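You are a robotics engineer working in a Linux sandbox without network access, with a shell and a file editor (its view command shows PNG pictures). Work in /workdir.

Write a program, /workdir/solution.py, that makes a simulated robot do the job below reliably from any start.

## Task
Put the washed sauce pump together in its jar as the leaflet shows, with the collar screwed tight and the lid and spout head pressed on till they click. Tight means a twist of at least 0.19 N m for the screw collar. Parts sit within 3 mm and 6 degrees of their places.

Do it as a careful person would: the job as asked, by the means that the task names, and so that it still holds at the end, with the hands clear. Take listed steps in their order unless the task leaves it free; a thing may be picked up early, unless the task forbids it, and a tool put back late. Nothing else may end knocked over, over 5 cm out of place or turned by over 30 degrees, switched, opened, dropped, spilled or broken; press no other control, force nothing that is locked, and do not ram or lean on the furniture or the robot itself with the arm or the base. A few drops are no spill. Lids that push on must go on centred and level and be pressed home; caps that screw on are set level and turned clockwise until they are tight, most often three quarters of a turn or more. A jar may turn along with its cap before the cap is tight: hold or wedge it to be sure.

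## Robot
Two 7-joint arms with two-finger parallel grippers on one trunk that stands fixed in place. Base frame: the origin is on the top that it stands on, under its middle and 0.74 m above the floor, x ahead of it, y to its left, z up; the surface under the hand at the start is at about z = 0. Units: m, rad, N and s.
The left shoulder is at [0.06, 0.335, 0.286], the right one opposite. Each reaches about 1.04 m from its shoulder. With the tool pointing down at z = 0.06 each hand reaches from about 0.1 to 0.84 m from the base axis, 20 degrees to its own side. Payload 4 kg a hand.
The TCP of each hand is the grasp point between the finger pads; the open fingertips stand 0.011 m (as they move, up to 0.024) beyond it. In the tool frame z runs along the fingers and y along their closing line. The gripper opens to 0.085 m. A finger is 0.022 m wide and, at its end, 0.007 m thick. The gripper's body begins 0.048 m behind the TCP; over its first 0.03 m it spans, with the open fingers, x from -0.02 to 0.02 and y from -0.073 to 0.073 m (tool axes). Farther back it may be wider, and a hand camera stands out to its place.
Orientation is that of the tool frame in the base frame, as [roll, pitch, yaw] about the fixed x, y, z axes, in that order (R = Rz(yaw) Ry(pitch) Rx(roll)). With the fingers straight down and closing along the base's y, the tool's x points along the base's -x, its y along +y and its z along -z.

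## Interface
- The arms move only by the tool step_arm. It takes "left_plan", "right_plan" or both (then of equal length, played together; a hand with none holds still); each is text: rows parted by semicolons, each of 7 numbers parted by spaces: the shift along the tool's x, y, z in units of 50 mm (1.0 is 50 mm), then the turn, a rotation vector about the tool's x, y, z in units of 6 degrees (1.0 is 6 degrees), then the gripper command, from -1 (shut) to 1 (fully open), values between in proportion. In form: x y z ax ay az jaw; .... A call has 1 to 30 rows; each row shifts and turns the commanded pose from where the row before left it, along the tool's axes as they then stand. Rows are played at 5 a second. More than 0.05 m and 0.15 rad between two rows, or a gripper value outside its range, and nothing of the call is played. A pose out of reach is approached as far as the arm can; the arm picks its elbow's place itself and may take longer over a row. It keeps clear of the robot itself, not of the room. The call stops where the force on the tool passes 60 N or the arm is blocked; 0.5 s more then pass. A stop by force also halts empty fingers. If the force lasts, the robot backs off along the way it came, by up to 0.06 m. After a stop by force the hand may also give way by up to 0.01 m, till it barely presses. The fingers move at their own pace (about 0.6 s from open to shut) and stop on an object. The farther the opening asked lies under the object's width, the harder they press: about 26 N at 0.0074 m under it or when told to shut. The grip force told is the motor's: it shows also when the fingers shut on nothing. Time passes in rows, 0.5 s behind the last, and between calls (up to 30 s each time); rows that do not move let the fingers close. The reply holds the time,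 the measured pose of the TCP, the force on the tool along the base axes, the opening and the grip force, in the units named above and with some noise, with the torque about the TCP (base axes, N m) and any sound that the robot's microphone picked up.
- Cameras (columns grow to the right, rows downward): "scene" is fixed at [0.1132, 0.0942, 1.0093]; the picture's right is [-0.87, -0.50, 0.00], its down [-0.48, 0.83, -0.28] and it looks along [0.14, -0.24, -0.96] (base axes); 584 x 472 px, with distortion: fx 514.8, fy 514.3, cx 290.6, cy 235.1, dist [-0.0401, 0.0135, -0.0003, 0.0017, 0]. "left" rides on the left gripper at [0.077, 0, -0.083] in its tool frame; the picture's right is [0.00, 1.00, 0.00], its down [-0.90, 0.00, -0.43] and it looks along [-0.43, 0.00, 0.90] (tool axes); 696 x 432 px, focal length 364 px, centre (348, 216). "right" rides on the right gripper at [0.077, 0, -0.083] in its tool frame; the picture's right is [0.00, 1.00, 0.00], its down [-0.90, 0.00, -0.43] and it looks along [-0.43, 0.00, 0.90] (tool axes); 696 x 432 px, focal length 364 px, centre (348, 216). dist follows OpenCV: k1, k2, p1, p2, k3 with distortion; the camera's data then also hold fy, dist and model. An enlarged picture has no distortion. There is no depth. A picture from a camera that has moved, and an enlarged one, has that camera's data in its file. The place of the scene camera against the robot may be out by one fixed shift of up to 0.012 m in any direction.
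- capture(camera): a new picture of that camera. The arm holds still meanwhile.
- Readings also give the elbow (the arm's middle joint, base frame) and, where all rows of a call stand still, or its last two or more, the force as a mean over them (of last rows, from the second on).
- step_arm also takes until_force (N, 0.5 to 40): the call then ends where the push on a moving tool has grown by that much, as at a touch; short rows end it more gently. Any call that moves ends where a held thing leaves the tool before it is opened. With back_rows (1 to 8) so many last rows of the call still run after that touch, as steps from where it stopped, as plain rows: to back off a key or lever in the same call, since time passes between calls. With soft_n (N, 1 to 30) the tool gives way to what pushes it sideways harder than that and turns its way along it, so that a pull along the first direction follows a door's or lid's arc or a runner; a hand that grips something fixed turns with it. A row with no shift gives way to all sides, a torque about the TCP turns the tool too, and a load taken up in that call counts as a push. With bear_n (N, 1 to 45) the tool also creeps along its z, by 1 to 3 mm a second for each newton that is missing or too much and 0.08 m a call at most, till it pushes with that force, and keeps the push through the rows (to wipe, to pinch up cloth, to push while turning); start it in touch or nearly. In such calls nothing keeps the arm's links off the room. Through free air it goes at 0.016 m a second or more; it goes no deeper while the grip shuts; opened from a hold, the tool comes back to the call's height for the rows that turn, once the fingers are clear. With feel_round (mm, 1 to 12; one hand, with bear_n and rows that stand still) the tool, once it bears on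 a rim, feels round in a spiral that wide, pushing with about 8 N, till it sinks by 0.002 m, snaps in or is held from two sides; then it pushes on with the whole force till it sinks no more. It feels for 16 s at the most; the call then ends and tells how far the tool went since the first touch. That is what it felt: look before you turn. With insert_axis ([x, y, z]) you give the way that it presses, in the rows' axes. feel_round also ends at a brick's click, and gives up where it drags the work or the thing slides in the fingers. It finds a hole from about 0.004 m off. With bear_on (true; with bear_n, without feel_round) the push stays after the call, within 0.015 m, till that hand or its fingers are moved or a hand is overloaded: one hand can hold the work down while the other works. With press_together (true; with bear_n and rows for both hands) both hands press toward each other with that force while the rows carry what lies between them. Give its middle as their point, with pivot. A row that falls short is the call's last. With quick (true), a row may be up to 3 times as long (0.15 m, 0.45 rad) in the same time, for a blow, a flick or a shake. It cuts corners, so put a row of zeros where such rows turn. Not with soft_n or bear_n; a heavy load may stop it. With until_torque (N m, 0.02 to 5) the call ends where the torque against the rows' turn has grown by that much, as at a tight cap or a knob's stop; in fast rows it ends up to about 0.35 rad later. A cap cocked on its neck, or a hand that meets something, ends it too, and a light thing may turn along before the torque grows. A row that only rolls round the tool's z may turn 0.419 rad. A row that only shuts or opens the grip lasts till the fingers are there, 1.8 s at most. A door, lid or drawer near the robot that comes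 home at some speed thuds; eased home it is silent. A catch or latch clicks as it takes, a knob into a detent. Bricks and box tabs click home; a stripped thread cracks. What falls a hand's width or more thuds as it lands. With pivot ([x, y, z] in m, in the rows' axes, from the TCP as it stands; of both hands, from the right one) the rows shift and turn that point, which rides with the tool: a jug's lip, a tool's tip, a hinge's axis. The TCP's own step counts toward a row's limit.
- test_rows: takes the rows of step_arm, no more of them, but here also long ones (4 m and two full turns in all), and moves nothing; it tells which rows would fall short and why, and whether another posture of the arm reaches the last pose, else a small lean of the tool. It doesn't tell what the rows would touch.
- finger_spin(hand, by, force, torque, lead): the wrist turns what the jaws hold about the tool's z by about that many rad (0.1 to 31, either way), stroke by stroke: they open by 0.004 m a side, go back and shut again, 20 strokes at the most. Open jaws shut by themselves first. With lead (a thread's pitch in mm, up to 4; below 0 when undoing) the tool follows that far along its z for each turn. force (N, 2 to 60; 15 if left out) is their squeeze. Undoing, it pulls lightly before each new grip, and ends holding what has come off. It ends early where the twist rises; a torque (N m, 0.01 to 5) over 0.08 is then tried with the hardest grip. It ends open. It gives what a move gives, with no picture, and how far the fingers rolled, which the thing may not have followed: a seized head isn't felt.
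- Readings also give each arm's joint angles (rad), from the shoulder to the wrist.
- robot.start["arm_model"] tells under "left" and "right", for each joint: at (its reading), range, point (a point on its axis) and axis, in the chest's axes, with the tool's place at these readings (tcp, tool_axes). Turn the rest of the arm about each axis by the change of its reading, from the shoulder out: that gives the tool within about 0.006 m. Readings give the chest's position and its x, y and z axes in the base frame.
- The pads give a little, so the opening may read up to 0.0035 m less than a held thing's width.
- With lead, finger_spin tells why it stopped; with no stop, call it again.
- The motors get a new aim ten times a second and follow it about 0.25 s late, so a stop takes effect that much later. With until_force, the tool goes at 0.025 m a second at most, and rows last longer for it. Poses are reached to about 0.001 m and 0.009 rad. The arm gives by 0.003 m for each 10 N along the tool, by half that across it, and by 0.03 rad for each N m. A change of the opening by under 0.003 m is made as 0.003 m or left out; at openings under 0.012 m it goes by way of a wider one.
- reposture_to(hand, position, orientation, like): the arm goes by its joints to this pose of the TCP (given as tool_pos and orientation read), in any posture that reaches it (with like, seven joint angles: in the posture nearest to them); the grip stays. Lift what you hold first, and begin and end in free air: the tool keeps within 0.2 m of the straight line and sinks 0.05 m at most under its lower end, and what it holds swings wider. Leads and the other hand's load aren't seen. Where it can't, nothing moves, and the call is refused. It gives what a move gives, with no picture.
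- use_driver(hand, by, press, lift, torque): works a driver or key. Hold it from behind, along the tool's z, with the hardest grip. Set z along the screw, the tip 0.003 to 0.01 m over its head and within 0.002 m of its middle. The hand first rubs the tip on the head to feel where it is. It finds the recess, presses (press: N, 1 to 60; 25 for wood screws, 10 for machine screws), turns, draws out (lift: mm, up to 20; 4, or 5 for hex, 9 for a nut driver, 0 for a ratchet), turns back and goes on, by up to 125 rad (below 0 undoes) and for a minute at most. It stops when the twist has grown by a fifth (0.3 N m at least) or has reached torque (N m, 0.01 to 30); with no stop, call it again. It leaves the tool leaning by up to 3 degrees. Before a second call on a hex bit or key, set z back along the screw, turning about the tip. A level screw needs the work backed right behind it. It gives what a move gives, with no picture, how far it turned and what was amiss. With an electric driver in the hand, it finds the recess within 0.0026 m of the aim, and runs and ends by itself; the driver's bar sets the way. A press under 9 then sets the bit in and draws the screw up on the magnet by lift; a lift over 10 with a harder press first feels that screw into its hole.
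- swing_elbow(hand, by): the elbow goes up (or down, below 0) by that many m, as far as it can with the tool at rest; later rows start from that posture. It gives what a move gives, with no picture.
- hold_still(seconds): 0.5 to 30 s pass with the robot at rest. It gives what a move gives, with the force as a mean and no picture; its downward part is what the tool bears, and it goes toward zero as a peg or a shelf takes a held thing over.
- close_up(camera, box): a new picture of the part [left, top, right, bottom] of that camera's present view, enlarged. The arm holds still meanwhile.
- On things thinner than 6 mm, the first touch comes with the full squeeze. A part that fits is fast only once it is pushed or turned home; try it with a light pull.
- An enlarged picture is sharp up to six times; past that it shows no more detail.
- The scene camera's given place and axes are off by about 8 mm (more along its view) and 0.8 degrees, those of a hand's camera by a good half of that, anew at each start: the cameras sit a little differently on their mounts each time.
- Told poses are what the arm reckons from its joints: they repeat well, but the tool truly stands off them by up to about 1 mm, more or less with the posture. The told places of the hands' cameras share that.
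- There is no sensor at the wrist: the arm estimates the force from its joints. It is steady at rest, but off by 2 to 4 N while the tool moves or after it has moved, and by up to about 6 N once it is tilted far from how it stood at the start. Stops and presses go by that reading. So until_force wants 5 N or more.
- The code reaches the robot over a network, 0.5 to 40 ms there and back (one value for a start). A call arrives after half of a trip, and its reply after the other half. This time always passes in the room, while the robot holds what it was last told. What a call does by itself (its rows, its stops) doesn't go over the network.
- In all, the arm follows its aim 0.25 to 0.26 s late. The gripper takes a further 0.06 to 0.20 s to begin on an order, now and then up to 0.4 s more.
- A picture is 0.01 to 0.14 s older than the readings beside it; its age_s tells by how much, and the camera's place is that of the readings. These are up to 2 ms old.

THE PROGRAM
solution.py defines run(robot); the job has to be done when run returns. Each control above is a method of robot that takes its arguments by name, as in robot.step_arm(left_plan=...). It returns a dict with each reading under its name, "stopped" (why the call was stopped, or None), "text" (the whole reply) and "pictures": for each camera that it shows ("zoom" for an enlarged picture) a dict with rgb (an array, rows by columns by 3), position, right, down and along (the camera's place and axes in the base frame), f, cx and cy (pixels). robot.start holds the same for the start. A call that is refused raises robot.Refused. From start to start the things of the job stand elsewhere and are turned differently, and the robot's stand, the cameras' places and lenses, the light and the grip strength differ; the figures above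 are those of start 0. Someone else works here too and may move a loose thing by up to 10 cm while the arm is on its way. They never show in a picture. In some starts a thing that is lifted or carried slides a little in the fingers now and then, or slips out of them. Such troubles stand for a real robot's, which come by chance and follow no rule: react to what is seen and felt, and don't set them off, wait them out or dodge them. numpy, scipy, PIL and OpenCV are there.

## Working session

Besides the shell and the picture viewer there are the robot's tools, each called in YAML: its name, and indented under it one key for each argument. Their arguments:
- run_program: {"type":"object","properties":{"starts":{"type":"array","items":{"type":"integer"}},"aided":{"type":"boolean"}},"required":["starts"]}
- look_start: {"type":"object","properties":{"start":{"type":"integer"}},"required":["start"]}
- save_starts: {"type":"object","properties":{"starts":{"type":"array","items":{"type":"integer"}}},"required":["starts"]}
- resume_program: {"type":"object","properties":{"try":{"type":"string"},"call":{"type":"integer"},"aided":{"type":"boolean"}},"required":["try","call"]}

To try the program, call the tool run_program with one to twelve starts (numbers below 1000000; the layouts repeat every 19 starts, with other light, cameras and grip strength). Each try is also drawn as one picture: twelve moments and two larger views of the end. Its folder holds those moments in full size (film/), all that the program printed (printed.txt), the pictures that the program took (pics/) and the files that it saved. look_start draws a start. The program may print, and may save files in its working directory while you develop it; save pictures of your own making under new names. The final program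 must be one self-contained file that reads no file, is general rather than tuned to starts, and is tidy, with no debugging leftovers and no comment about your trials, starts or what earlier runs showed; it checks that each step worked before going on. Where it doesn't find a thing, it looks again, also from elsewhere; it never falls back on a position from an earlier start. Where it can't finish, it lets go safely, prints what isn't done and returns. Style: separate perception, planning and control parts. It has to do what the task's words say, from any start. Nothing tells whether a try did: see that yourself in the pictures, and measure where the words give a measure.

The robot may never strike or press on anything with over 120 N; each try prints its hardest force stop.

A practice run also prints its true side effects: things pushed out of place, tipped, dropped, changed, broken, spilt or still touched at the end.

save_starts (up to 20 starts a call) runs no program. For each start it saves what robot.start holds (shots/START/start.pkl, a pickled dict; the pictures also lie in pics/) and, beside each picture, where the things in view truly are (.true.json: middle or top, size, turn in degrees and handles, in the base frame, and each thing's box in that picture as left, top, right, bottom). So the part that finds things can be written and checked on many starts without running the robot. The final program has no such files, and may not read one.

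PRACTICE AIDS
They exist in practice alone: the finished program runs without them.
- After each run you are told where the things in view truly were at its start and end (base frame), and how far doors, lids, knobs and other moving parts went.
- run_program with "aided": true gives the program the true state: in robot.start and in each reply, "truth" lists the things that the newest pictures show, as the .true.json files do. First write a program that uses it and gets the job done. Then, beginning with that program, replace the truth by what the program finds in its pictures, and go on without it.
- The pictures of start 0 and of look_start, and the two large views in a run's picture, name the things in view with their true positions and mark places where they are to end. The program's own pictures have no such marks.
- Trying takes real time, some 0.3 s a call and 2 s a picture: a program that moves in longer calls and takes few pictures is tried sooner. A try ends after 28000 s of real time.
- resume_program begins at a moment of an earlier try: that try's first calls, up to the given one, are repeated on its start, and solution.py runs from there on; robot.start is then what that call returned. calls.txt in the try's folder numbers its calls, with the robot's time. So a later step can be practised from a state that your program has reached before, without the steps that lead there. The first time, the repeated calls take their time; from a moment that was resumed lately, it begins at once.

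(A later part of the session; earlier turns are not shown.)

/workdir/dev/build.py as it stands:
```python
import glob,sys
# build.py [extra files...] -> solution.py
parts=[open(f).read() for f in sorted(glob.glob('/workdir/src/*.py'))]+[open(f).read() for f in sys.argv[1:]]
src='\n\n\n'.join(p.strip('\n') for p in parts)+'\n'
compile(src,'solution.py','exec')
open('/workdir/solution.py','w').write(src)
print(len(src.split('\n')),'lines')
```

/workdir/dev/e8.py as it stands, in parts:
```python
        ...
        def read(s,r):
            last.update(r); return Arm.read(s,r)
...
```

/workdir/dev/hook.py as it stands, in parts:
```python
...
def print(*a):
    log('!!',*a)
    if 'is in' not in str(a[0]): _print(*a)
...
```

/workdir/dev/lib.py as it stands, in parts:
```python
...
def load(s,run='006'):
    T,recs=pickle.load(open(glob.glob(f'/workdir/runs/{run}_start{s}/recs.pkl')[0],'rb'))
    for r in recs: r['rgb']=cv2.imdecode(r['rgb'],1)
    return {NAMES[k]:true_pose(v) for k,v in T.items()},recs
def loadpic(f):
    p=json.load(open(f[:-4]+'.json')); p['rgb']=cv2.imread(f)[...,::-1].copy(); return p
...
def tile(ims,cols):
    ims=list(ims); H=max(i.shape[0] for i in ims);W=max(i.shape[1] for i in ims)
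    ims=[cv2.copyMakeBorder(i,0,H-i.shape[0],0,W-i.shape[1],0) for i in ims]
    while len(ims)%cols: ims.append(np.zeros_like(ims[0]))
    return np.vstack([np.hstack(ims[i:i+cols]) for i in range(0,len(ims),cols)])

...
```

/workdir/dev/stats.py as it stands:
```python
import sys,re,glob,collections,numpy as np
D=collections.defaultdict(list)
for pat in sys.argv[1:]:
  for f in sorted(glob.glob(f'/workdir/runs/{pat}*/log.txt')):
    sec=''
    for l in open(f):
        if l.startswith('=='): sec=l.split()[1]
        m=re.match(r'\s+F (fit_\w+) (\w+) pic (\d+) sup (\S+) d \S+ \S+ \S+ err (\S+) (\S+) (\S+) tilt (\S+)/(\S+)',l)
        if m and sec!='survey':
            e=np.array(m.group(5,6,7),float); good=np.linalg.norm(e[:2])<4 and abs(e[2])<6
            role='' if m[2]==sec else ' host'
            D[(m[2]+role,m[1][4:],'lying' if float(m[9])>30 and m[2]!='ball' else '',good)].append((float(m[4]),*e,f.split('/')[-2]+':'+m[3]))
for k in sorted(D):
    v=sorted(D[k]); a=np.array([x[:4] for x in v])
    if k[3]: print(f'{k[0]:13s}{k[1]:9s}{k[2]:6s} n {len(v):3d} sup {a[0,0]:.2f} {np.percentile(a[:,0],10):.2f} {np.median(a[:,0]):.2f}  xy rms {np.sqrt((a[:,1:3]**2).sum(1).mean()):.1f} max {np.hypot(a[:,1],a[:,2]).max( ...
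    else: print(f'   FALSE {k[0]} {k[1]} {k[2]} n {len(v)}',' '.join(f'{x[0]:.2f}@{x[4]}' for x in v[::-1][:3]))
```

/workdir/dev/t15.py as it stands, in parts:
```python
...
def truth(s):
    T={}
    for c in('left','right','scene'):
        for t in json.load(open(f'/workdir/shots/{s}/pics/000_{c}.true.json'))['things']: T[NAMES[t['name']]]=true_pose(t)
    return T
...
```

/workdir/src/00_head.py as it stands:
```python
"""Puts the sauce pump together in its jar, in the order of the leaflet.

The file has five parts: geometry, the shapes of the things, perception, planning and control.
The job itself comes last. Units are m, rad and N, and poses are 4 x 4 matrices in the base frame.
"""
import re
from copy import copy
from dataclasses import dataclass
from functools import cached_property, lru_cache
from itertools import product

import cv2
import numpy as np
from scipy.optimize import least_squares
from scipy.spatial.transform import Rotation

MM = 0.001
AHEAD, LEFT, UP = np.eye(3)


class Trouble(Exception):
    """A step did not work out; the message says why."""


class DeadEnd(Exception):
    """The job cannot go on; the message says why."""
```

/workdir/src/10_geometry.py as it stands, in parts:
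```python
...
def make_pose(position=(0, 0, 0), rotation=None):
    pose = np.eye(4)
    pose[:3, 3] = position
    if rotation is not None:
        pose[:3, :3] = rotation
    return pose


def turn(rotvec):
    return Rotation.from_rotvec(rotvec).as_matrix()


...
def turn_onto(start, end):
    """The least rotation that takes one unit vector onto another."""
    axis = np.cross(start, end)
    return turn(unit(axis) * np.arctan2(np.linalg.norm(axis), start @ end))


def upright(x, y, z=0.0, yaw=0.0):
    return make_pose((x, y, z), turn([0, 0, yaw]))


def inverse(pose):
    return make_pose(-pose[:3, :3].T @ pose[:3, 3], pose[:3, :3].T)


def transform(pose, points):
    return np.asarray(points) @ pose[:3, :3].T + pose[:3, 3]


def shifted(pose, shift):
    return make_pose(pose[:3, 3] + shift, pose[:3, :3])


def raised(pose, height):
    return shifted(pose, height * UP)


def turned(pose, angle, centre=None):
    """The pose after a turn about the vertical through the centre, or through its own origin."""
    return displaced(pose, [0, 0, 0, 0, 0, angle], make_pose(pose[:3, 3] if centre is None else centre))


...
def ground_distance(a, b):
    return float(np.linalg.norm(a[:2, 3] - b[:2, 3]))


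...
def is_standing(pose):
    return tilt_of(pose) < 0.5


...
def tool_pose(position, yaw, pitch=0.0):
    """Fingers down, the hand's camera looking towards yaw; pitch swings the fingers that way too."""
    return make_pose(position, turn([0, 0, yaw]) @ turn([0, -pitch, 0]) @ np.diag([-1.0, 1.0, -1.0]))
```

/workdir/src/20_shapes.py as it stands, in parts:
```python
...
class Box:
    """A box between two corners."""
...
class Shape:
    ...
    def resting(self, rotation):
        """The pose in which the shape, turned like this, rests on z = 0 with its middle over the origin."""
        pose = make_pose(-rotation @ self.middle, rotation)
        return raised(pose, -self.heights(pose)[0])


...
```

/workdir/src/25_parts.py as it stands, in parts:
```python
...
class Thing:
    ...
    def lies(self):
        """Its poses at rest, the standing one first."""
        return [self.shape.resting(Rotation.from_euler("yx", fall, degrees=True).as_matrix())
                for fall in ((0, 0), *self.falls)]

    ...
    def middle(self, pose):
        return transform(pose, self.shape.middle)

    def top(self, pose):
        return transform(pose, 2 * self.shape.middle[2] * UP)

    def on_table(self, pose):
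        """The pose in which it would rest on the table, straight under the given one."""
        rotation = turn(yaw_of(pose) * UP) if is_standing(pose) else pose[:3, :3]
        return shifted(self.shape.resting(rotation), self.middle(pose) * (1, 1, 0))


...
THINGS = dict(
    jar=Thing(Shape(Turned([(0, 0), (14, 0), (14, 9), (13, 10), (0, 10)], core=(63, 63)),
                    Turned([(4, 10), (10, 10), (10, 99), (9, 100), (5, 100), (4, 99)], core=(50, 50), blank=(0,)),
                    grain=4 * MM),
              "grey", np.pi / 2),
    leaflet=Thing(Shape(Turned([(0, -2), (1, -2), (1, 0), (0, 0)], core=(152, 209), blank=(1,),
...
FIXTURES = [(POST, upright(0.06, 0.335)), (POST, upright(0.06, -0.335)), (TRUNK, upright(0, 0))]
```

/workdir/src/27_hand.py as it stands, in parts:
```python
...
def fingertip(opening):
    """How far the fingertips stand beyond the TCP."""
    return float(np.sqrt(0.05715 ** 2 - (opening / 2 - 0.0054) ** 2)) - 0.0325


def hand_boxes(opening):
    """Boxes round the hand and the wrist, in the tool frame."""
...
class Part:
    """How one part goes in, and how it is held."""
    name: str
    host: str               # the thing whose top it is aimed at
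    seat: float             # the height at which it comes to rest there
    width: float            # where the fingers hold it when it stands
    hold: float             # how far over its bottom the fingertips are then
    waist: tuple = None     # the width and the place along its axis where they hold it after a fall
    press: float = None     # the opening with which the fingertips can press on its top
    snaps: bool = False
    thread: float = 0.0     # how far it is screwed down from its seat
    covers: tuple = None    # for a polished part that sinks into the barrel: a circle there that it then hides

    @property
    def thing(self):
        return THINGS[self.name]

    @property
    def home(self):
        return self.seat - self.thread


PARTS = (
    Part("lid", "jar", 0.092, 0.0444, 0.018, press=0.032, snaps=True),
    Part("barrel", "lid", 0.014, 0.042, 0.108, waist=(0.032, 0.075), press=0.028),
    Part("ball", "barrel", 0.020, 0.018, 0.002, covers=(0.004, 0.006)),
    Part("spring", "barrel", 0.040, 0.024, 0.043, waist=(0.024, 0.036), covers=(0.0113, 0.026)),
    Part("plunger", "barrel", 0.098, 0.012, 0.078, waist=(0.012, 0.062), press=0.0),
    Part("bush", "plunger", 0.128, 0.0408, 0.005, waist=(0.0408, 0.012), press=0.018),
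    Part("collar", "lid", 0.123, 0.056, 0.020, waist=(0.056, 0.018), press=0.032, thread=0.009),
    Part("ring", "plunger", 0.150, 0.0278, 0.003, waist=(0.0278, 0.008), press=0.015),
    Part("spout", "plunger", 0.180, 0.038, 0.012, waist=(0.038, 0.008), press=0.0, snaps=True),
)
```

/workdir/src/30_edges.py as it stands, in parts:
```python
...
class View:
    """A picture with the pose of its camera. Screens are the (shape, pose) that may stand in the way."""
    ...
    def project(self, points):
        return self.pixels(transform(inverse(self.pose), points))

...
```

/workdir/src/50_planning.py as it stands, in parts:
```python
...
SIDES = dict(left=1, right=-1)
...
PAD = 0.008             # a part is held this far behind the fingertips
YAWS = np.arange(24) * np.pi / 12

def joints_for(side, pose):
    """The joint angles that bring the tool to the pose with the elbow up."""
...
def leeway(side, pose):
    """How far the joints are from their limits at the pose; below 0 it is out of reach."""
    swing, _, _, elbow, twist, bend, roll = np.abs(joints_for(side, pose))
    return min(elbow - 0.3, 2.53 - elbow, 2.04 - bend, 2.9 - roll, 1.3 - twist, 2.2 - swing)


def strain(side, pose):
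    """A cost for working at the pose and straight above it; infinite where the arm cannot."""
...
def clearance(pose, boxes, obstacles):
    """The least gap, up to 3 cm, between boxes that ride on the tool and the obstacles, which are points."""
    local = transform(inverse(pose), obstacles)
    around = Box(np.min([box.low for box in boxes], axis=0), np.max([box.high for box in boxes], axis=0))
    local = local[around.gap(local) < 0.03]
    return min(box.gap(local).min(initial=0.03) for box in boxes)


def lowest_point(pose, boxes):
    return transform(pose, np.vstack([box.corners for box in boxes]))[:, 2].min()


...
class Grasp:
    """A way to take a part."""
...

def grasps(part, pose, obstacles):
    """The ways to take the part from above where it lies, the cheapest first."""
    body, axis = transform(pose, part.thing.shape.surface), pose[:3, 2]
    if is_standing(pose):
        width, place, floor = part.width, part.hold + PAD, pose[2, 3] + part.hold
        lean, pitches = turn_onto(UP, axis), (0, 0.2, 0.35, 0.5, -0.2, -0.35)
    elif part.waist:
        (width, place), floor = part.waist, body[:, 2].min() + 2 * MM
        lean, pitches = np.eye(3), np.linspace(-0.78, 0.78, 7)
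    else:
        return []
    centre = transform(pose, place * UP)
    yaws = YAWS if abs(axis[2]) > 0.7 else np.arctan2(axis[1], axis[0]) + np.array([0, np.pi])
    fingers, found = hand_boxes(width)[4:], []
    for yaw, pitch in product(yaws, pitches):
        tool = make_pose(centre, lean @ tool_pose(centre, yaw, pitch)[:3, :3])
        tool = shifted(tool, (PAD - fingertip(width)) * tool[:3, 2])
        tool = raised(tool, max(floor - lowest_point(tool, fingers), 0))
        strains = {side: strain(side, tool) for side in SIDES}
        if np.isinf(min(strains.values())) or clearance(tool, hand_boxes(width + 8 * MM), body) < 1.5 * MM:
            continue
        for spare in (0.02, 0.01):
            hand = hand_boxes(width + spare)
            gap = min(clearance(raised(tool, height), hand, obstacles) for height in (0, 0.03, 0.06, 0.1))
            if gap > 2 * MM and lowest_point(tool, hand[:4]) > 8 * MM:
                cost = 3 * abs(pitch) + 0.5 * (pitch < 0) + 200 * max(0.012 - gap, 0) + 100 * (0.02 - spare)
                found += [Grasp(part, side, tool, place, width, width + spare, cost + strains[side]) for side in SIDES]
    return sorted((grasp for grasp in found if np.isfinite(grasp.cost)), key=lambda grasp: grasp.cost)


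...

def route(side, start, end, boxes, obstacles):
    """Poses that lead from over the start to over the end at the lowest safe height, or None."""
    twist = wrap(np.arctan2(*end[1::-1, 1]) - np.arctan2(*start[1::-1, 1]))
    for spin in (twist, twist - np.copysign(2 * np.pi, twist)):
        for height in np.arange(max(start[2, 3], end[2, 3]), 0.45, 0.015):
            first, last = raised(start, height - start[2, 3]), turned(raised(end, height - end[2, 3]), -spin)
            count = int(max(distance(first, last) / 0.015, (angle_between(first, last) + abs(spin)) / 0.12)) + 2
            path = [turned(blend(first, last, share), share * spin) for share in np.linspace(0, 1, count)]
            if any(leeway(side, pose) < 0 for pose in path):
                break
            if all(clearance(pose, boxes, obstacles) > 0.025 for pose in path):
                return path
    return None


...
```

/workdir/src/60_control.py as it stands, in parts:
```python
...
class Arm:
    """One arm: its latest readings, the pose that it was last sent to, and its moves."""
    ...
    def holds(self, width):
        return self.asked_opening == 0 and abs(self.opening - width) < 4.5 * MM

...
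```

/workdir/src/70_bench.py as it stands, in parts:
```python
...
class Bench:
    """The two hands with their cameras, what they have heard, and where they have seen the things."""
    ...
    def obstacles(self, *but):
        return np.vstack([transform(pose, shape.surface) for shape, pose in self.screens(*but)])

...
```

```bash
cd /workdir && cut -c1-900 runs/022_start40/exp.txt
```

```text
(0.43, 0.19) 45 1 elbow [0.17 0.3  0.69] [0.15 0.2  0.68] j [1.   0.39 0.   2.01 0.95 1.22 0.78] model [1.01 0.39 0.   2.01 0.95 1.22 0.78] lee 0.35
(0.43, 0.19) 45 -1 elbow [0.17 0.3  0.69] [0.33 0.37 0.61] j [-0.12  0.71 -0.1   1.41 -0.52  1.72  2.48] model [-0.05  0.71  0.    1.41 -0.56  1.74  2.52] lee 0.30
(0.43, 0.19) 90 1 elbow [0.17 0.3  0.69] [0.24 0.14 0.61] j [0.84 0.68 0.07 1.45 0.56 1.69 0.66] model [0.81 0.7  0.   1.43 0.58 1.72 0.63] lee 0.32
(0.43, 0.19) 90 -1 elbow [0.17 0.3  0.69] [0.22 0.39 0.67] j [-0.34  0.41 -0.09  1.98 -0.89  1.23  2.35] model [-0.26  0.41  0.    1.98 -0.93  1.25  2.37] lee 0.37
(0.43, 0.19) 225 1 elbow [0.16 0.29 0.69] [0.33 0.36 0.6 ] j [-0.1   0.71 -0.07  1.4  -0.53  1.74 -0.64] model [-0.05  0.71  0.    1.41 -0.56  1.74 -0.62] lee 0.30
(0.43, 0.19) 225 -1 elbow [0.17 0.29 0.69] [0.14 0.2  0.68] j [ 1.05  0.38  0.06  2.02  0.94  1.2  -2.35] model [ 1.01  0.39  0.    2.01  0.95  1.22 -2.37] lee 0.35
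(0.43, 0.19) 270 1 elbow [0.17 0.3  0.69] [0.22 0.38 0.67] j [-0.3   0.41 -0.03  1.98 -0.91  1.24 -0.78] model [-0.26  0.41  0.    1.98 -0.93  1.25 -0.77] lee 0.37
(0.43, 0.19) 270 -1 elbow [0.17 0.29 0.69] [0.24 0.13 0.61] j [ 0.86  0.69  0.11  1.45  0.54  1.69 -2.46] model [ 0.81  0.7   0.    1.43  0.58  1.72 -2.51] lee 0.32
(0.3, 0.0) 0 1 elbow [0.14 0.24 0.69] [0.03 0.2  0.68] j [1.85 0.32 0.34 2.15 1.04 0.97 0.88] model [1.58 0.33 0.   2.12 1.1  1.08 0.81] lee 0.20
(0.3, 0.0) 0 -1 elbow [0.14 0.24 0.69] [0.32 0.18 0.58] j [ 0.55  0.8  -0.11  1.22 -0.44  1.86  2.54] model [ 0.61  0.81  0.    1.21 -0.49  1.89  2.57] lee 0.15
(0.3, 0.0) 45 1 elbow [0.14 0.24 0.69] [0.09 0.08 0.62] j [1.48 0.64 0.08 1.55 0.65 1.57 0.74] model [1.44 0.65 0.   1.53 0.67 1.61 0.71] lee 0.43
(0.3, 0.0) 45 -1 elbow [0.14 0.24 0.69] [0.26 0.28 0.65] j [ 0.26  0.52 -0.16  1.78 -0.76  1.34  2.33] model [ 0.38  0.52  0.    1.78 -0.82  1.39  2.37] lee 0.48
(0.3, 0.0) 180 1 elbow [0.13 0.23 0.69] [0.32 0.18 0.58] j [ 0.56  0.8  -0.08  1.22 -0.45  1.87 -0.59] model [ 0.61  0.81  0.    1.21 -0.49  1.89 -0.57] lee 0.15
(0.3, 0.0) 180 -1 elbow [0.14 0.24 0.69] [0.03 0.2  0.68] j [ 1.86  0.32  0.36  2.15  1.04  0.96 -2.27] model [ 1.58  0.33  0.    2.12  1.1   1.08 -2.33] lee 0.20
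(0.3, 0.0) 225 1 elbow [0.14 0.23 0.69] [0.26 0.28 0.65] j [ 0.29  0.52 -0.11  1.78 -0.78  1.36 -0.8 ] model [ 0.38  0.52  0.    1.78 -0.82  1.39 -0.77] lee 0.48
(0.3, 0.0) 225 -1 elbow [0.14 0.24 0.69] [0.08 0.08 0.62] j [ 1.5   0.63  0.11  1.55  0.64  1.56 -2.39] model [ 1.44  0.65  0.    1.53  0.67  1.61 -2.43] lee 0.43
(0.45, 0.4) 90 1 elbow [0.17 0.36 0.69] [0.24 0.25 0.66] j [0.44 0.48 0.04 1.84 0.81 1.36 0.76] model [0.43 0.49 0.   1.83 0.81 1.38 0.74] lee 0.49
(0.45, 0.4) 135 1 elbow [0.17 0.35 0.69] [0.35 0.27 0.59] j [0.23 0.77 0.1  1.29 0.45 1.83 0.6 ] model [0.19 0.77 0.   1.28 0.48 1.86 0.55] lee 0.18
(0.45, 0.4) 135 -1 elbow [0.17 0.36 0.69] [0.12 0.45 0.68] j [-1.11  0.33 -0.34  2.15 -1.01  0.99  2.3 ] model [-0.82  0.3   0.    2.16 -1.09  1.09  2.36] lee 0.21
(0.45, 0.4) 270 -1 elbow [0.17 0.35 0.69] [0.24 0.25 0.66] j [ 0.47  0.49  0.08  1.83  0.8   1.35 -2.37] model [ 0.43  0.49  0.    1.83  0.81  1.38 -2.4 ] lee 0.49
(0.45, 0.4) 315 1 elbow [0.17 0.35 0.69] [0.11 0.45 0.68] j [-1.11  0.33 -0.35  2.14 -1.01  0.99 -0.86] model [-0.82  0.3   0.    2.16 -1.09  1.09 -0.78] lee 0.21
(0.45, 0.4) 315 -1 elbow [0.17 0.36 0.69] [0.34 0.27 0.59] j [ 0.23  0.76  0.1   1.29  0.44  1.83 -2.54] model [ 0.19  0.77  0.    1.28  0.48  1.86 -2.59] lee 0.18
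{'at': [0.18326, 0.41452, -0.51627, 1.48405, 0.20822, 1.2973, 2.42199], 'range': [[-3.05433, 3.05433], [-2.19911, 2.19911], [-3.05433, 3.05433], [0.03491, 2.53073], [-3.05433, 3.05433], [-2.04204, 2.04204], [-3.05433, 3.05433]], 'point': [[0.06, 0.33, -0.1283], [0.061, 0.3353, 0.0], [0.1454, 0.3261, 0.1926], [0.2249, 0.3058, 0.3864], [0.3721, 0.1686, 0.3315], [0.4487, 0.1013, 0.3029], [0.4487, 0.1011, 0.1355]], 'axis': [[0.0, 0.0, -1.0], [0.1822, 0.9833, 0.0], [0.396, -0.0734, 0.9153], [0.6027, 0.7728, -0.1988], [0.7245, -0.6344, -0.2696], [0.6588, 0.7523, 0.0003], [0.0006, -0.0001, -1.0]], 'slides': [False, False, False, False, False, False, False], 'tcp': [0.4488, 0.1011, -0.0066], 'tool_axes': [[-1.0, -0.0004, -0.0006], [-0.0004, 1.0, -0.0001], [0.0006, -0.0001, -1.0]]}
```

View /workdir/runs/022_start40/film.png

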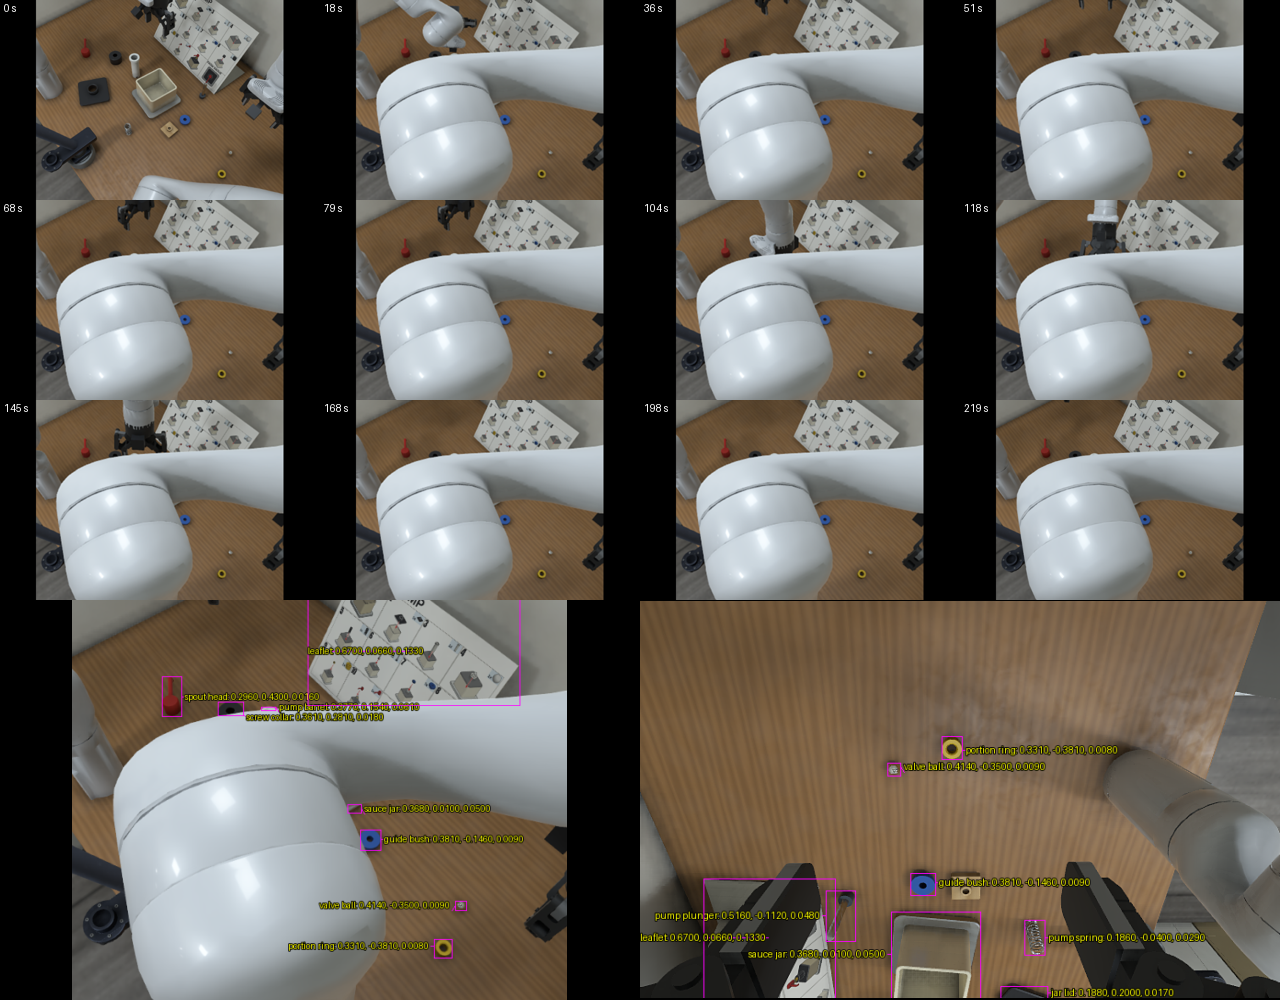

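```bash
cd /workdir && python3 - <<'E'
exec(open('/workdir/dev/lib.py').read())
ims=[]
for s in (0,2,5,7,11,14):
    p=loadpic(f'shots/{s}/pics/000_scene.png'); print(s,p['position'],p['along']); im=p['rgb'][...,::-1].copy()
    R=np.column_stack([p['right'],p['down'],p['along']]); v=View(p,make_pose(p['position'],R))
    for x in np.arange(-0.2,0.21,0.1):
        for y in np.arange(-0.3,0.41,0.1):
            u=v.project(np.array([x,y,0.])); cv2.circle(im,tuple(int(a) for a in u),3 if abs(x)+abs(y)>1e-6 else 6,(0,255,0) if abs(x)<1e-6 else (0,0,255),-1)
    ims.append(im)
cv2.imwrite('v/a.png',cv2.resize(tile(ims,3),None,fx=.85,fy=.85,interpolation=cv2.INTER_AREA))
E
grep -o '"position": \[[^]]*\]' runs/022_start40/pics/000_scene.json; python3 -c "
import json;print(json.load(open('/workdir/runs/022_start40/pics/000_scene.json'))['position'])"
```

```text
0 [0.1132, 0.0942, 1.0093] [0.1407, -0.2443, -0.9594]
2 [-0.1183, -0.0592, 1.3712] [0.3588, 0.0369, -0.9327]
5 [-0.1139, -0.2959, 0.9072] [0.3972, 0.2518, -0.8825]
7 [-0.0643, 0.0217, 1.044] [0.352, -0.1321, -0.9266]
11 [-0.138, -0.3454, 0.7868] [0.4558, 0.4163, -0.7867]
14 [-0.1288, -0.3647, 0.9318] [0.4766, 0.2708, -0.8364]
"position": [0.0074, -0.4284, 0.9057]
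[0.0074, -0.4284, 0.9057]
```

View /workdir/v/a.png

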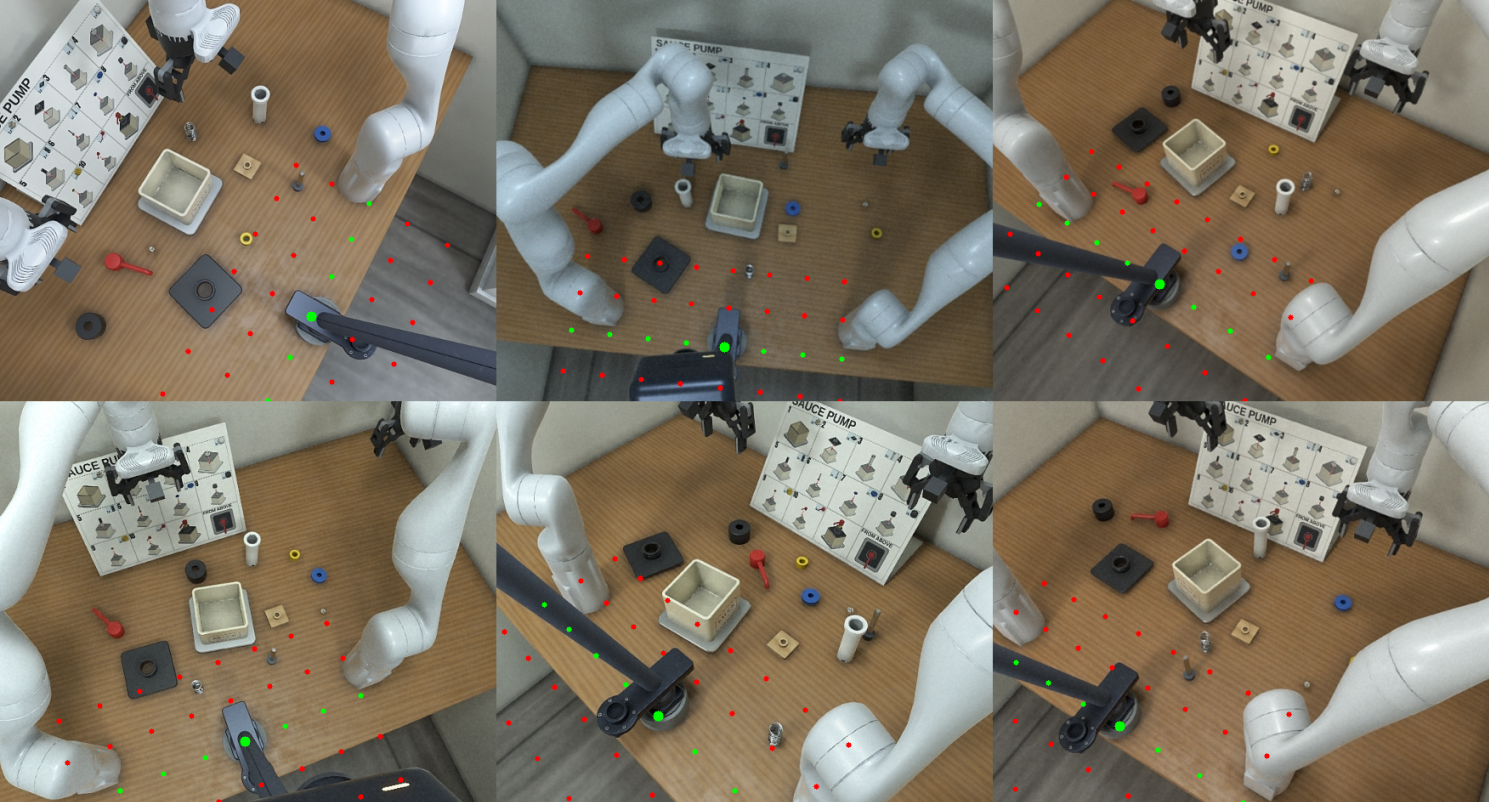

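```bash
cd /workdir && cat > dev/e9.py <<'E'
def run(robot):
    np.set_printoptions(precision=3, suppress=True, linewidth=200)
    r=robot.hold_still(seconds=0.5)
    for s in SIDES:
        a=Arm(robot,s,[]); a.read(r)
        print(s,a.pose[:3,3],a.pose[:3,2],a.pose[:3,0],'j',a.joints,'model',joints_for(s,a.pose),'elbow',r[s+'_elbow'])
E
python3 dev/build.py dev/e9.py
```

```text
1758 lines
```

resume_program:
  try: "021_start40"
  call: 259

```text
start 40: the program ran to its end; ended at 576 s after 1 calls; force stops 0; side effects: pump barrel is still touched; picture: runs/023_start40/film.png
truly, at the start (base frame, m): sauce jar middle [0.368, 0.01, 0.05], turned 172.0 degrees; pump barrel middle [0.377, 0.154, 0.061], turned -26.0 degrees; valve ball middle [0.414, -0.35, 0.009], turned 172.0 degrees; pump spring middle [0.186, -0.04, 0.029], turned 101.0 degrees; pump plunger middle [0.516, -0.112, 0.048], turned 108.0 degrees; guide bush middle [0.381, -0.146, 0.009], turned 136.0 degrees; portion ring middle [0.331, -0.381, 0.008], turned 178.0 degrees; jar lid middle [0.188, 0.2, 0.017], turned -117.0 degrees; screw collar middle [0.361, 0.281, 0.018], turned -106.0 degrees; spout head middle [0.296, 0.43, 0.016], turned 149.0 degrees; leaflet middle [0.67, 0.066, 0.133], turned -94.0 degrees; ball rest middle [0.309, -0.135, 0.01], turned -90.0 degrees
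truly, at the end (base frame, m): sauce jar middle [0.368, 0.01, 0.05], turned 172.0 degrees; pump barrel middle [0.434, 0.172, 0.085], turned -132.0 degrees; valve ball middle [0.414, -0.35, 0.009], turned 172.0 degrees; pump plunger middle [0.516, -0.112, 0.048], turned 108.0 degrees; guide bush middle [0.381, -0.146, 0.009], turned 136.0 degrees; portion ring middle [0.331, -0.381, 0.008], turned 178.0 degrees; jar lid middle [0.368, 0.01, 0.109], turned 173.0 degrees; screw collar middle [0.361, 0.281, 0.018], turned -106.0 degrees; spout head middle [0.296, 0.43, 0.016], turned 149.0 degrees; leaflet middle [0.67, 0.066, 0.133], turned -94.0 degrees; ball rest middle [0.309, -0.135, 0.01], turned -90.0 degrees
left [0.436 0.184 0.111] [-0.159 -0.806 -0.569] [-0.11  -0.559  0.822] j [-0.918  1.297 -1.22   1.871  0.284  0.799  1.571] model [-0.226  0.818  0.     1.899 -0.946  1.18   2.723] elbow [0.298, 0.6558, 0.4061]
right [ 0.33  -0.439  0.38 ] [-0.002 -0.004 -1.   ] [ 0.004 -1.     0.004] j [-0.389 -0.052 -0.002  1.676  0.003  1.518 -1.18 ] model [-0.363 -0.059 -0.     1.682  0.004  1.519 -1.204] elbow [0.037, -0.3271, 0.7057]
```

```bash
cd /workdir && export OMP_NUM_THREADS=1 && cp -r src dev/src_ctx5 && cat > dev/fallen.py <<'E'
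from lib import *
from t15 import truth
from scipy.spatial import cKDTree
def scene(s,k):
    T=truth(s); B=Bench.__new__(Bench); B.poses=dict(T); B.stack=['jar']
    for p in PARTS[:k]: B.poses[p.name]=raised(T['jar'],p.home); B.stack.append(p.name)
    return B
def sample_fall(B,part,rng):
    th=part.thing; src=B.poses[part.name][:3,3]; jar=B.poses['jar'][:3,3]
    tree=cKDTree(B.obstacles(part.name)[:,:]); 
    def free(pose):
        pts=transform(pose,th.shape.surface)
        loc=transform(inverse(B.poses['jar']),pts)
        if (np.abs(loc[:,:2]).max(1)<0.06).any(): return False
        for _,f in FIXTURES:
            if (np.linalg.norm(pts[:,:2]-f[:2,3],axis=1)<0.055).any(): return False
        if 'leaflet' in B.poses and transform(inverse(B.poses['leaflet']),pts)[:,0].max()>-0.002: return False
        return tree.query(pts,distance_upper_bound=0.0022)[0].min()>0.002
    while True:
        u=0 if rng.random()<.5 else rng.random()
        start=src+(jar-src)*u; lie=th.lies[rng.integers(1,len(th.lies))] if len(th.lies)>1 else th.lies[0]
        yaw=rng.uniform(-np.pi,np.pi); move=np.append(rng.normal(0,0.06,2),0)
        pose=upright(*start[:2],0,yaw)@lie
        if not free(pose): continue
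        for t in np.linspace(0,1,80):
            nxt=upright(*(start+t*move)[:2],0,yaw)@lie
            if not free(nxt): break
            pose=nxt
        if th.middle(pose)[0]>0.0: return pose
if __name__=='__main__':
    cases=[]
    rng=np.random.default_rng(0)
    for s in range(19):
        for k,part in enumerate(PARTS):
            B=scene(s,k)
            if any(p.name not in B.poses for p in PARTS[k:k+1]): continue
            for _ in range(dict(barrel=5,spring=4,plunger=4,ball=3,lid=1).get(part.name,2)):
                cases.append((s,k,sample_fall(B,part,rng)))
    pickle.dump(cases,open('dev/cases.pkl','wb')); print(len(cases))
E
python3 dev/fallen.py; python3 dev/stats.py 018 020 021 | grep -v FALSE | cut -c1-130
```

```text
471
ball         held            n   3 sup 0.46 0.47 0.52  xy rms 1.3 max 1.7 z -0.7 -0.4 -0.2  low 018_start30:419
ball         resting         n  36 sup 0.54 0.62 0.76  xy rms 0.9 max 3.4 z -0.3 -0.0 0.3  low 018_start30:403
ball         threaded        n   2 sup 0.50 0.50 0.51  xy rms 1.0 max 1.1 z 2.4 3.2 4.0  low 018_start32:216
barrel       held            n  15 sup 0.68 0.71 0.74  xy rms 0.6 max 1.2 z -0.3 0.9 1.9  low 021_start40:490
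barrel       resting         n  60 sup 0.69 0.73 0.82  xy rms 1.1 max 3.6 z -0.4 0.8 4.5  low 021_start39:190
barrel       resting  lying  n  80 sup 0.63 0.66 0.71  xy rms 0.9 max 2.5 z -1.8 0.5 5.2  low 021_start35:210
barrel       threaded        n  18 sup 0.82 0.84 0.85  xy rms 1.4 max 2.9 z 0.9 2.4 4.3  low 018_start30:299
barrel host  resting         n  45 sup 0.75 0.78 0.83  xy rms 1.3 max 2.1 z -0.5 1.7 3.4  low 018_start31:242
bush         held            n  20 sup 0.70 0.75 0.79  xy rms 0.5 max 0.9 z -0.9 -0.1 0.7  low 018_start32:334
bush         resting         n  77 sup 0.27 0.30 0.90  xy rms 1.4 max 3.1 z -2.4 -0.7 0.5  low 021_start40:1258
bush         resting  lying  n  15 sup 0.31 0.46 0.74  xy rms 2.0 max 3.9 z -0.5 0.8 5.5  low 021_start31:682
bush         threaded        n   6 sup 0.77 0.78 0.84  xy rms 1.1 max 2.1 z 0.2 1.6 2.6  low 021_start35:568
collar       held            n   9 sup 0.66 0.68 0.71  xy rms 0.6 max 0.9 z -0.5 0.4 1.2  low 021_start35:590
collar       resting         n  18 sup 0.68 0.71 0.81  xy rms 0.8 max 1.7 z -0.1 0.3 0.9  low 018_start31:925
collar       threaded        n   8 sup 0.55 0.57 0.66  xy rms 0.6 max 0.8 z 0.7 1.3 2.7  low 018_start30:602
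jar host     resting         n  18 sup 0.57 0.61 0.76  xy rms 0.9 max 1.8 z -1.4 0.3 1.0  low 018_start32:113
lid          held            n  14 sup 0.72 0.73 0.76  xy rms 0.5 max 0.8 z -1.3 0.1 1.1  low 021_start35:154
lid          resting         n  54 sup 0.71 0.73 0.80  xy rms 0.7 max 1.3 z -1.5 0.2 1.0  low 018_start32:106
lid          threaded        n  17 sup 0.70 0.71 0.75  xy rms 0.5 max 0.7 z -1.3 0.2 1.2  low 021_start37:160
lid host     resting         n 155 sup 0.67 0.76 0.80  xy rms 0.7 max 2.3 z -0.9 0.0 0.7  low 021_start40:1230
plunger      held            n   8 sup 0.55 0.57 0.67  xy rms 0.6 max 1.2 z 0.3 0.9 1.6  low 021_start40:1075
plunger      resting         n  32 sup 0.61 0.64 0.80  xy rms 0.6 max 1.3 z -0.0 0.2 0.7  low 021_start35:458
plunger      resting  lying  n  13 sup 0.41 0.46 0.55  xy rms 1.3 max 2.7 z -2.0 1.9 4.5  low 021_start40:756
plunger      threaded        n   7 sup 0.73 0.74 0.78  xy rms 0.7 max 1.1 z -0.1 0.8 1.5  low 021_start35:483
plunger host resting         n  16 sup 0.73 0.74 0.80  xy rms 0.9 max 1.7 z -0.7 0.3 1.5  low 018_start32:485
ring         held            n  14 sup 0.73 0.73 0.79  xy rms 0.6 max 1.7 z -0.5 0.3 1.6  low 021_start35:653
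ring         resting         n  46 sup 0.28 0.76 0.89  xy rms 1.1 max 4.0 z 0.0 0.6 1.8  low 018_start31:1309
ring         threaded        n   4 sup 0.84 0.85 0.88  xy rms 1.0 max 1.7 z 1.1 1.8 2.8  low 018_start32:463
spout        held            n   4 sup 0.46 0.51 0.65  xy rms 2.0 max 3.7 z -1.8 -0.5 0.4  low 020_start38:493
spout        resting         n  16 sup 0.63 0.66 0.73  xy rms 1.5 max 3.8 z -1.3 -0.3 1.4  low 021_start35:726
spout        threaded        n   9 sup 0.63 0.66 0.68  xy rms 1.1 max 2.6 z -1.8 -0.1 1.9  low 021_start35:719
spring       held            n  12 sup 0.42 0.43 0.48  xy rms 2.1 max 3.8 z -1.4 2.0 3.8  low 018_start31:359
spring       resting         n  46 sup 0.51 0.57 0.68  xy rms 1.6 max 3.5 z 0.0 0.8 4.4  low 018_start31:292
spring       resting  lying  n  10 sup 0.19 0.27 0.36  xy rms 2.7 max 3.9 z -0.3 0.9 5.0  low 021_start39:341
spring       threaded        n   2 sup 0.59 0.60 0.64  xy rms 2.1 max 2.4 z -1.0 -0.6 -0.1  low 018_start32:250
```

```bash
cd /workdir && export OMP_NUM_THREADS=1 && python3 - <<'E'
import re
p='src/50_planning.py'; s=open(p).read()
s=s.replace("2.04 - bend, 2.9 - roll","2.04 - bend, 2.7 - roll")
a=s.index("def grasps(part, pose, obstacles):"); b=s.index("def route(")
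new='''def approaches(part, pose):
    """The places along its axis where the part can be gripped as it lies, with the turns of the tool and a cost."""
    axis, origin = pose[:3, 2], np.zeros(3)
    if is_standing(pose):
        for yaw, pitch in product(YAWS, (0, 0.2, 0.35, 0.5, -0.2, -0.35)):
            cost = 3 * abs(pitch) + 0.5 * (pitch < 0)
            yield part.hold + PAD, turn_onto(UP, axis) @ tool_pose(origin, yaw, pitch)[:3, :3], cost
        return
    overturned = axis[2] < -0.7
    yaws = YAWS[::2] if overturned else np.arctan2(axis[1], axis[0]) + np.array([0, np.pi])
    banks = (0,) if overturned else (0, -0.2, 0.2, -0.4, 0.4)
    for (rank, place), yaw, pitch, bank in product(enumerate(part.places), yaws, np.linspace(-0.78, 0.78, 7), banks):
        yield place, turn(bank * axis) @ tool_pose(origin, yaw, pitch)[:3, :3], abs(pitch) + 4 * abs(bank) + rank / 2


def grasps(part, pose, obstacles):
    """The ways to take the part from above where it lies, the cheapest first."""
    body, found = transform(pose, part.thing.shape.surface), []
    width, floor = (part.width, pose[2, 3] + part.hold) if is_standing(pose) else (part.waist, body[:, 2].min() + MM)
    obstacles = obstacles[np.linalg.norm(obstacles[:, :2] - pose[:2, 3], axis=1) < 0.45]
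    for place, rotation, cost in approaches(part, pose):
        aimed = make_pose(transform(pose, place * UP), rotation) @ make_pose((PAD - fingertip(width)) * UP)
        for spare in (0.02, 0.01, 0.006):
            hand = hand_boxes(width + spare)
            lifted = max(floor - lowest_point(aimed, hand[4:] + hand_boxes(width)[4:]), 0)
            tool = raised(aimed, lifted)
            strains = {side: strain(side, tool) for side in SIDES}
            if np.isinf(min(strains.values())) or clearance(tool, hand_boxes(width + 8 * MM), body) < 1.5 * MM:
                break
            gap = min(clearance(raised(tool, height), hand, obstacles) for height in (0, 0.03, 0.06, 0.1))
            if gap > 2 * MM and lowest_point(tool, hand[:4]) > 8 * MM and (is_standing(pose) or lifted < PAD):
                total = cost + 200 * max(0.012 - gap, 0) + 100 * (0.02 - spare)
                found += [Grasp(part, side, tool, place, width, width + spare, total + strains[side]) for side in SIDES]
            if gap > 0.012:
                break
    return sorted((grasp for grasp in found if np.isfinite(grasp.cost)), key=lambda grasp: grasp.cost)


def loaded_hand(grasp, hold):
    """Boxes round the hand and the part that it holds."""
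    body = transform(hold, grasp.part.thing.shape.surface)
    return hand_boxes(grasp.width) + [Box(body.min(axis=0), body.max(axis=0))]


def plan_transfer(options, pose, goals_for, obstacles, lift=0.0):
    """The cheapest of the grasps, and the tool's pose at the goal; or None.

    goals_for(grasp) gives (the part's pose, a cost). The hand has to be free from lift above the goal upwards.
    """
    best, least = None, np.inf
    for grasp in options:
        side, hold, hand = grasp.side, inverse(grasp.tool) @ pose, hand_boxes(grasp.opening)
        for goal, cost in goals_for(grasp) if grasp.cost < least else ():
            tool = goal @ inverse(hold)
            drop = max(2 * MM - lowest_point(tool, hand), 0)
            cost += grasp.cost + 100 * drop
            if cost >= least or drop > grasp.part.may_drop:
                continue
            tool = raised(tool, drop)
            cost += strain(side, tool) + 0.2 * abs(joints_for(side, tool)[6] - joints_for(side, grasp.tool)[6])
            if (cost < least and all(clearance(raised(tool, lift + height), hand, obstacles) > 5 * MM
                                     for height in (0, 0.05, 0.1))
                    and route(side, raised(grasp.tool, 0.03), raised(tool, 0.03), loaded_hand(grasp, hold), obstacles)):
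                best, least = (grasp, tool), cost
    return best


def plan_insertion(part, pose, options, jar, top, obstacles):
    """A transfer to the jar, whose parts so far reach up to top. The spout is to point over the label."""
    height = max(part.seat, top - part.hold)
    quarters = [turned(raised(jar, height), quarter * np.pi / 2) for quarter in range(4)]
    if part.name == "spout":
        goals = zip(quarters, (0, 6, 6, 6))
    elif part.name == "lid":
        goals = zip(quarters, (0, 0, 0, 0))
    else:
        goals = ((upright(*jar[:2, 3], height, yaw), 0) for yaw in YAWS[::2])
    goals = list(goals)
    return plan_transfer(options, pose, lambda grasp: goals, obstacles, lift=0.02)


def free_places(thing, lie, near, obstacles):
    """Poses on the table that leave room round the thing in this lie, with a cost for the way there."""
    low = cKDTree(obstacles[:, :2])
    for spot, yaw in product(product(np.arange(0.2, 0.57, 0.06), np.arange(-0.48, 0.49, 0.06)), YAWS[::2]):
        pose = upright(*spot, 0, yaw) @ lie
        room = low.query(transform(pose, thing.shape.samples)[:, :2])[0].min()
        if room > 0.03:
            yield pose, 3 * ground_distance(pose, near) + 20 * max(0.06 - room, 0)


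def plan_righting(part, pose, options, obstacles):
    """A transfer that stands a fallen part up on a free spot, or that lays an overturned one on its side."""
    overturned = pose[2, 2] < -0.7
    standing = list(free_places(part.thing, part.thing.lies[0], pose, obstacles))

    def goals_for(grasp):
        if overturned:
            rotations = [turn(sign * np.pi / 2 * grasp.tool[:3, 1]) for sign in (-1, 1)]
        else:
            rotations = [turn_onto(pose[:3, 2], UP)]
        for rotation in rotations:
            lean = np.arccos(-rotation[2] @ grasp.tool[:3, 2])
            if lean < MOST_LEAN:
                lie = part.thing.shape.resting(rotation @ pose[:3, :3])
                yield from ((place @ lie, cost + 2 * lean ** 2) for place, cost in standing)

    return plan_transfer(options, pose, goals_for, obstacles)


def plan_shift(part, pose, options, obstacles):
    """A transfer that leaves the part as it lies, but elsewhere: in the open, where it can be stood up."""
    lie = part.thing.on_table(pose)
    lie = shifted(lie, -part.thing.middle(lie) * (1, 1, 0))
    goals = []
    for goal, cost in free_places(part.thing, lie, pose, obstacles):
        axis = goal[:3, 2]
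        pitch = 0 if is_standing(goal) else -0.78
        tool = tool_pose(part.thing.middle(goal), np.arctan2(axis[1], axis[0]), pitch)
        if ground_distance(goal, pose) > 0.05 and clearance(tool, hand_boxes(0.085), obstacles) > 0.01:
            goals.append((goal, cost + 2 * min(strain(side, tool) for side in SIDES)))
    goals = sorted(goals, key=lambda goal: goal[1])[:100]
    return plan_transfer(options, pose, lambda grasp: goals, obstacles)


'''
s=s[:a]+new+s[b:]
s=s.replace("YAWS = np.arange(24)","MOST_LEAN = 1.1         # how far from plumb the hand may lean\nYAWS = np.arange(24)")
open(p,'w').write(s)
p='src/00_head.py'; s=open(p).read()
s=s.replace("from scipy.spatial.transform","from scipy.spatial import cKDTree\nfrom scipy.spatial.transform"); open(p,'w').write(s)
p='src/27_hand.py'; s=open(p).read()
s=s.replace("""    waist: tuple = None     # the width and the place along its axis where they hold it after a fall
""","""    waist: float = 0.0      # where they hold it after a fall
    places: tuple = ()      # the places along its axis that have this width, the best first
""")
s=s.replace("""        return self.seat - self.thread
""","""        return self.seat - self.thread

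    @property
    def may_drop(self):
        \"\"\"How high over the table it may be let go. A slender part would topple.\"\"\"
        width, _, height = np.ptp(self.thing.shape.surface, axis=0)
        return 0.015 if height < width else MM
""")
s=s.replace("waist=(0.032, 0.075)","waist=0.032, places=(0.075, 0.055, 0.092, 0.035)").replace("waist=(0.024, 0.036)","waist=0.024, places=(0.036, 0.022)").replace("waist=(0.012, 0.062)","waist=0.012, places=(0.062, 0.045, 0.08)").replace("waist=(0.0408, 0.012)","waist=0.0408, places=(0.012,)").replace("waist=(0.056, 0.018)","waist=0.056, places=(0.018,)").replace("waist=(0.0278, 0.008)","waist=0.0278, places=(0.008,)").replace("waist=(0.038, 0.008)","waist=0.038, places=(0.008, 0.002)")
open(p,'w').write(s)
E
cat > dev/t21.py <<'E'
from fallen import *
import collections
cases=pickle.load(open('dev/cases.pkl','rb')); sel=sys.argv[1].split(','); mod=int(sys.argv[2]); rem=int(sys.argv[3])
res=collections.defaultdict(collections.Counter); T=collections.defaultdict(list)
for i,(s,k,pose) in enumerate(cases):
    part=PARTS[k]
    if (part.name not in sel and sel!=['all']) or i%mod!=rem: continue
    B=scene(s,k); ob=B.obstacles(part.name); steps=''; t0=time.time(); p0=pose
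    for _ in range(5):
        G=grasps(part,pose,ob)
        if is_standing(pose): plan=plan_insertion(part,pose,G,B.poses['jar'],B.top,ob); c='I'
        else: plan=plan_righting(part,pose,G,ob); c='R'
        if not plan: plan=plan_shift(part,pose,G,ob); c='S'
        if not plan: steps+='x' if G else 'X'; break
        steps+=c
        if c=='I': break
        pose=plan[1]@inverse(plan[0].tool)@pose; pose=part.thing.on_table(pose)
    res[part.name][steps]+=1; T[part.name].append(time.time()-t0)
    if steps[-1]!='I':
        m=part.thing.middle(p0); near=min((n for n in B.poses if n!=part.name),key=lambda n:cKDTree(transform(B.poses[n],THINGS[n].shape.surface)).query(transform(p0,part.thing.shape.samples))[0].min())
        print(i,s,part.name,steps,np.round(m,3),np.round(p0[:3,2],2),near,flush=True)
for n in res: print(n,dict(res[n]),f'{np.mean(T[n]):.1f} {np.max(T[n]):.1f}')
E
(timeout 560 python3 dev/t21.py all 4 0 > v/o0.txt 2>&1 &  timeout 560 python3 dev/t21.py all 4 1 > v/o1.txt 2>&1; wait); cat v/o0.txt v/o1.txt
```

```text
116 4 bush X [ 0.079 -0.037  0.02 ] [0.55 0.84 0.  ] rest
208 8 spring X [ 0.31  -0.174  0.012] [-1.    0.04  0.  ] rest
216 8 bush SSSSS [ 0.393 -0.374  0.009] [-0.  0. -1.] ring
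252 10 ball X [ 0.307 -0.203  0.009] [0. 0. 1.] ring
312 12 plunger X [ 0.307 -0.121  0.01 ] [-0.99  0.1  -0.08] rest
344 13 spout RSSSS [0.316 0.379 0.016] [-0.  0. -1.] jar
364 14 bush SSSSS [ 0.533 -0.314  0.009] [ 0.  0. -1.] leaflet
388 15 bush SSSSS [ 0.506 -0.071  0.009] [ 0.  0. -1.] leaflet
lid {'I': 5} 1.5 3.4
barrel {'RI': 18, 'SRI': 5} 5.5 10.2
ball {'I': 14, 'X': 1} 1.7 5.1
spring {'SRI': 7, 'RI': 11, 'X': 1} 4.5 9.6
plunger {'RI': 11, 'SSRI': 3, 'SRI': 3, 'X': 1, 'SSSRI': 1} 5.6 17.0
collar {'RI': 7, 'RRI': 2, 'RSRI': 1, 'SRI': 1} 4.2 6.6
spout {'SRI': 2, 'RSRI': 2, 'RI': 1, 'RRI': 3, 'RSSSS': 1, 'SSSRI': 1} 7.1 14.2
bush {'X': 1, 'RI': 3, 'SSSSS': 3, 'SRI': 1} 5.4 9.8
ring {'RI': 7, 'SRI': 1} 3.0 6.7
85 3 spring X [ 0.091 -0.275  0.012] [ 0.9  -0.44  0.  ] rest
97 3 spout RSSSS [0.417 0.171 0.016] [-0. -0. -1.] leaflet
141 5 bush SSSSS [0.266 0.037 0.009] [-0. -0. -1.] jar
165 6 bush SSSSS [ 0.367 -0.112  0.009] [ 0.  0. -1.] rest
293 11 ring X [0.432 0.095 0.014] [ 0.03 -1.    0.  ] spout
361 14 plunger SSSSS [ 0.223 -0.101  0.01 ] [-0.94  0.32 -0.08] rest
369 14 spout RSSSS [0.402 0.178 0.016] [-0. -0. -1.] jar
389 15 bush SSSSS [ 0.51  -0.138  0.009] [ 0.  0. -1.] leaflet
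413 16 bush SSSSS [ 0.261 -0.463  0.009] [-0. -0. -1.] ring
```

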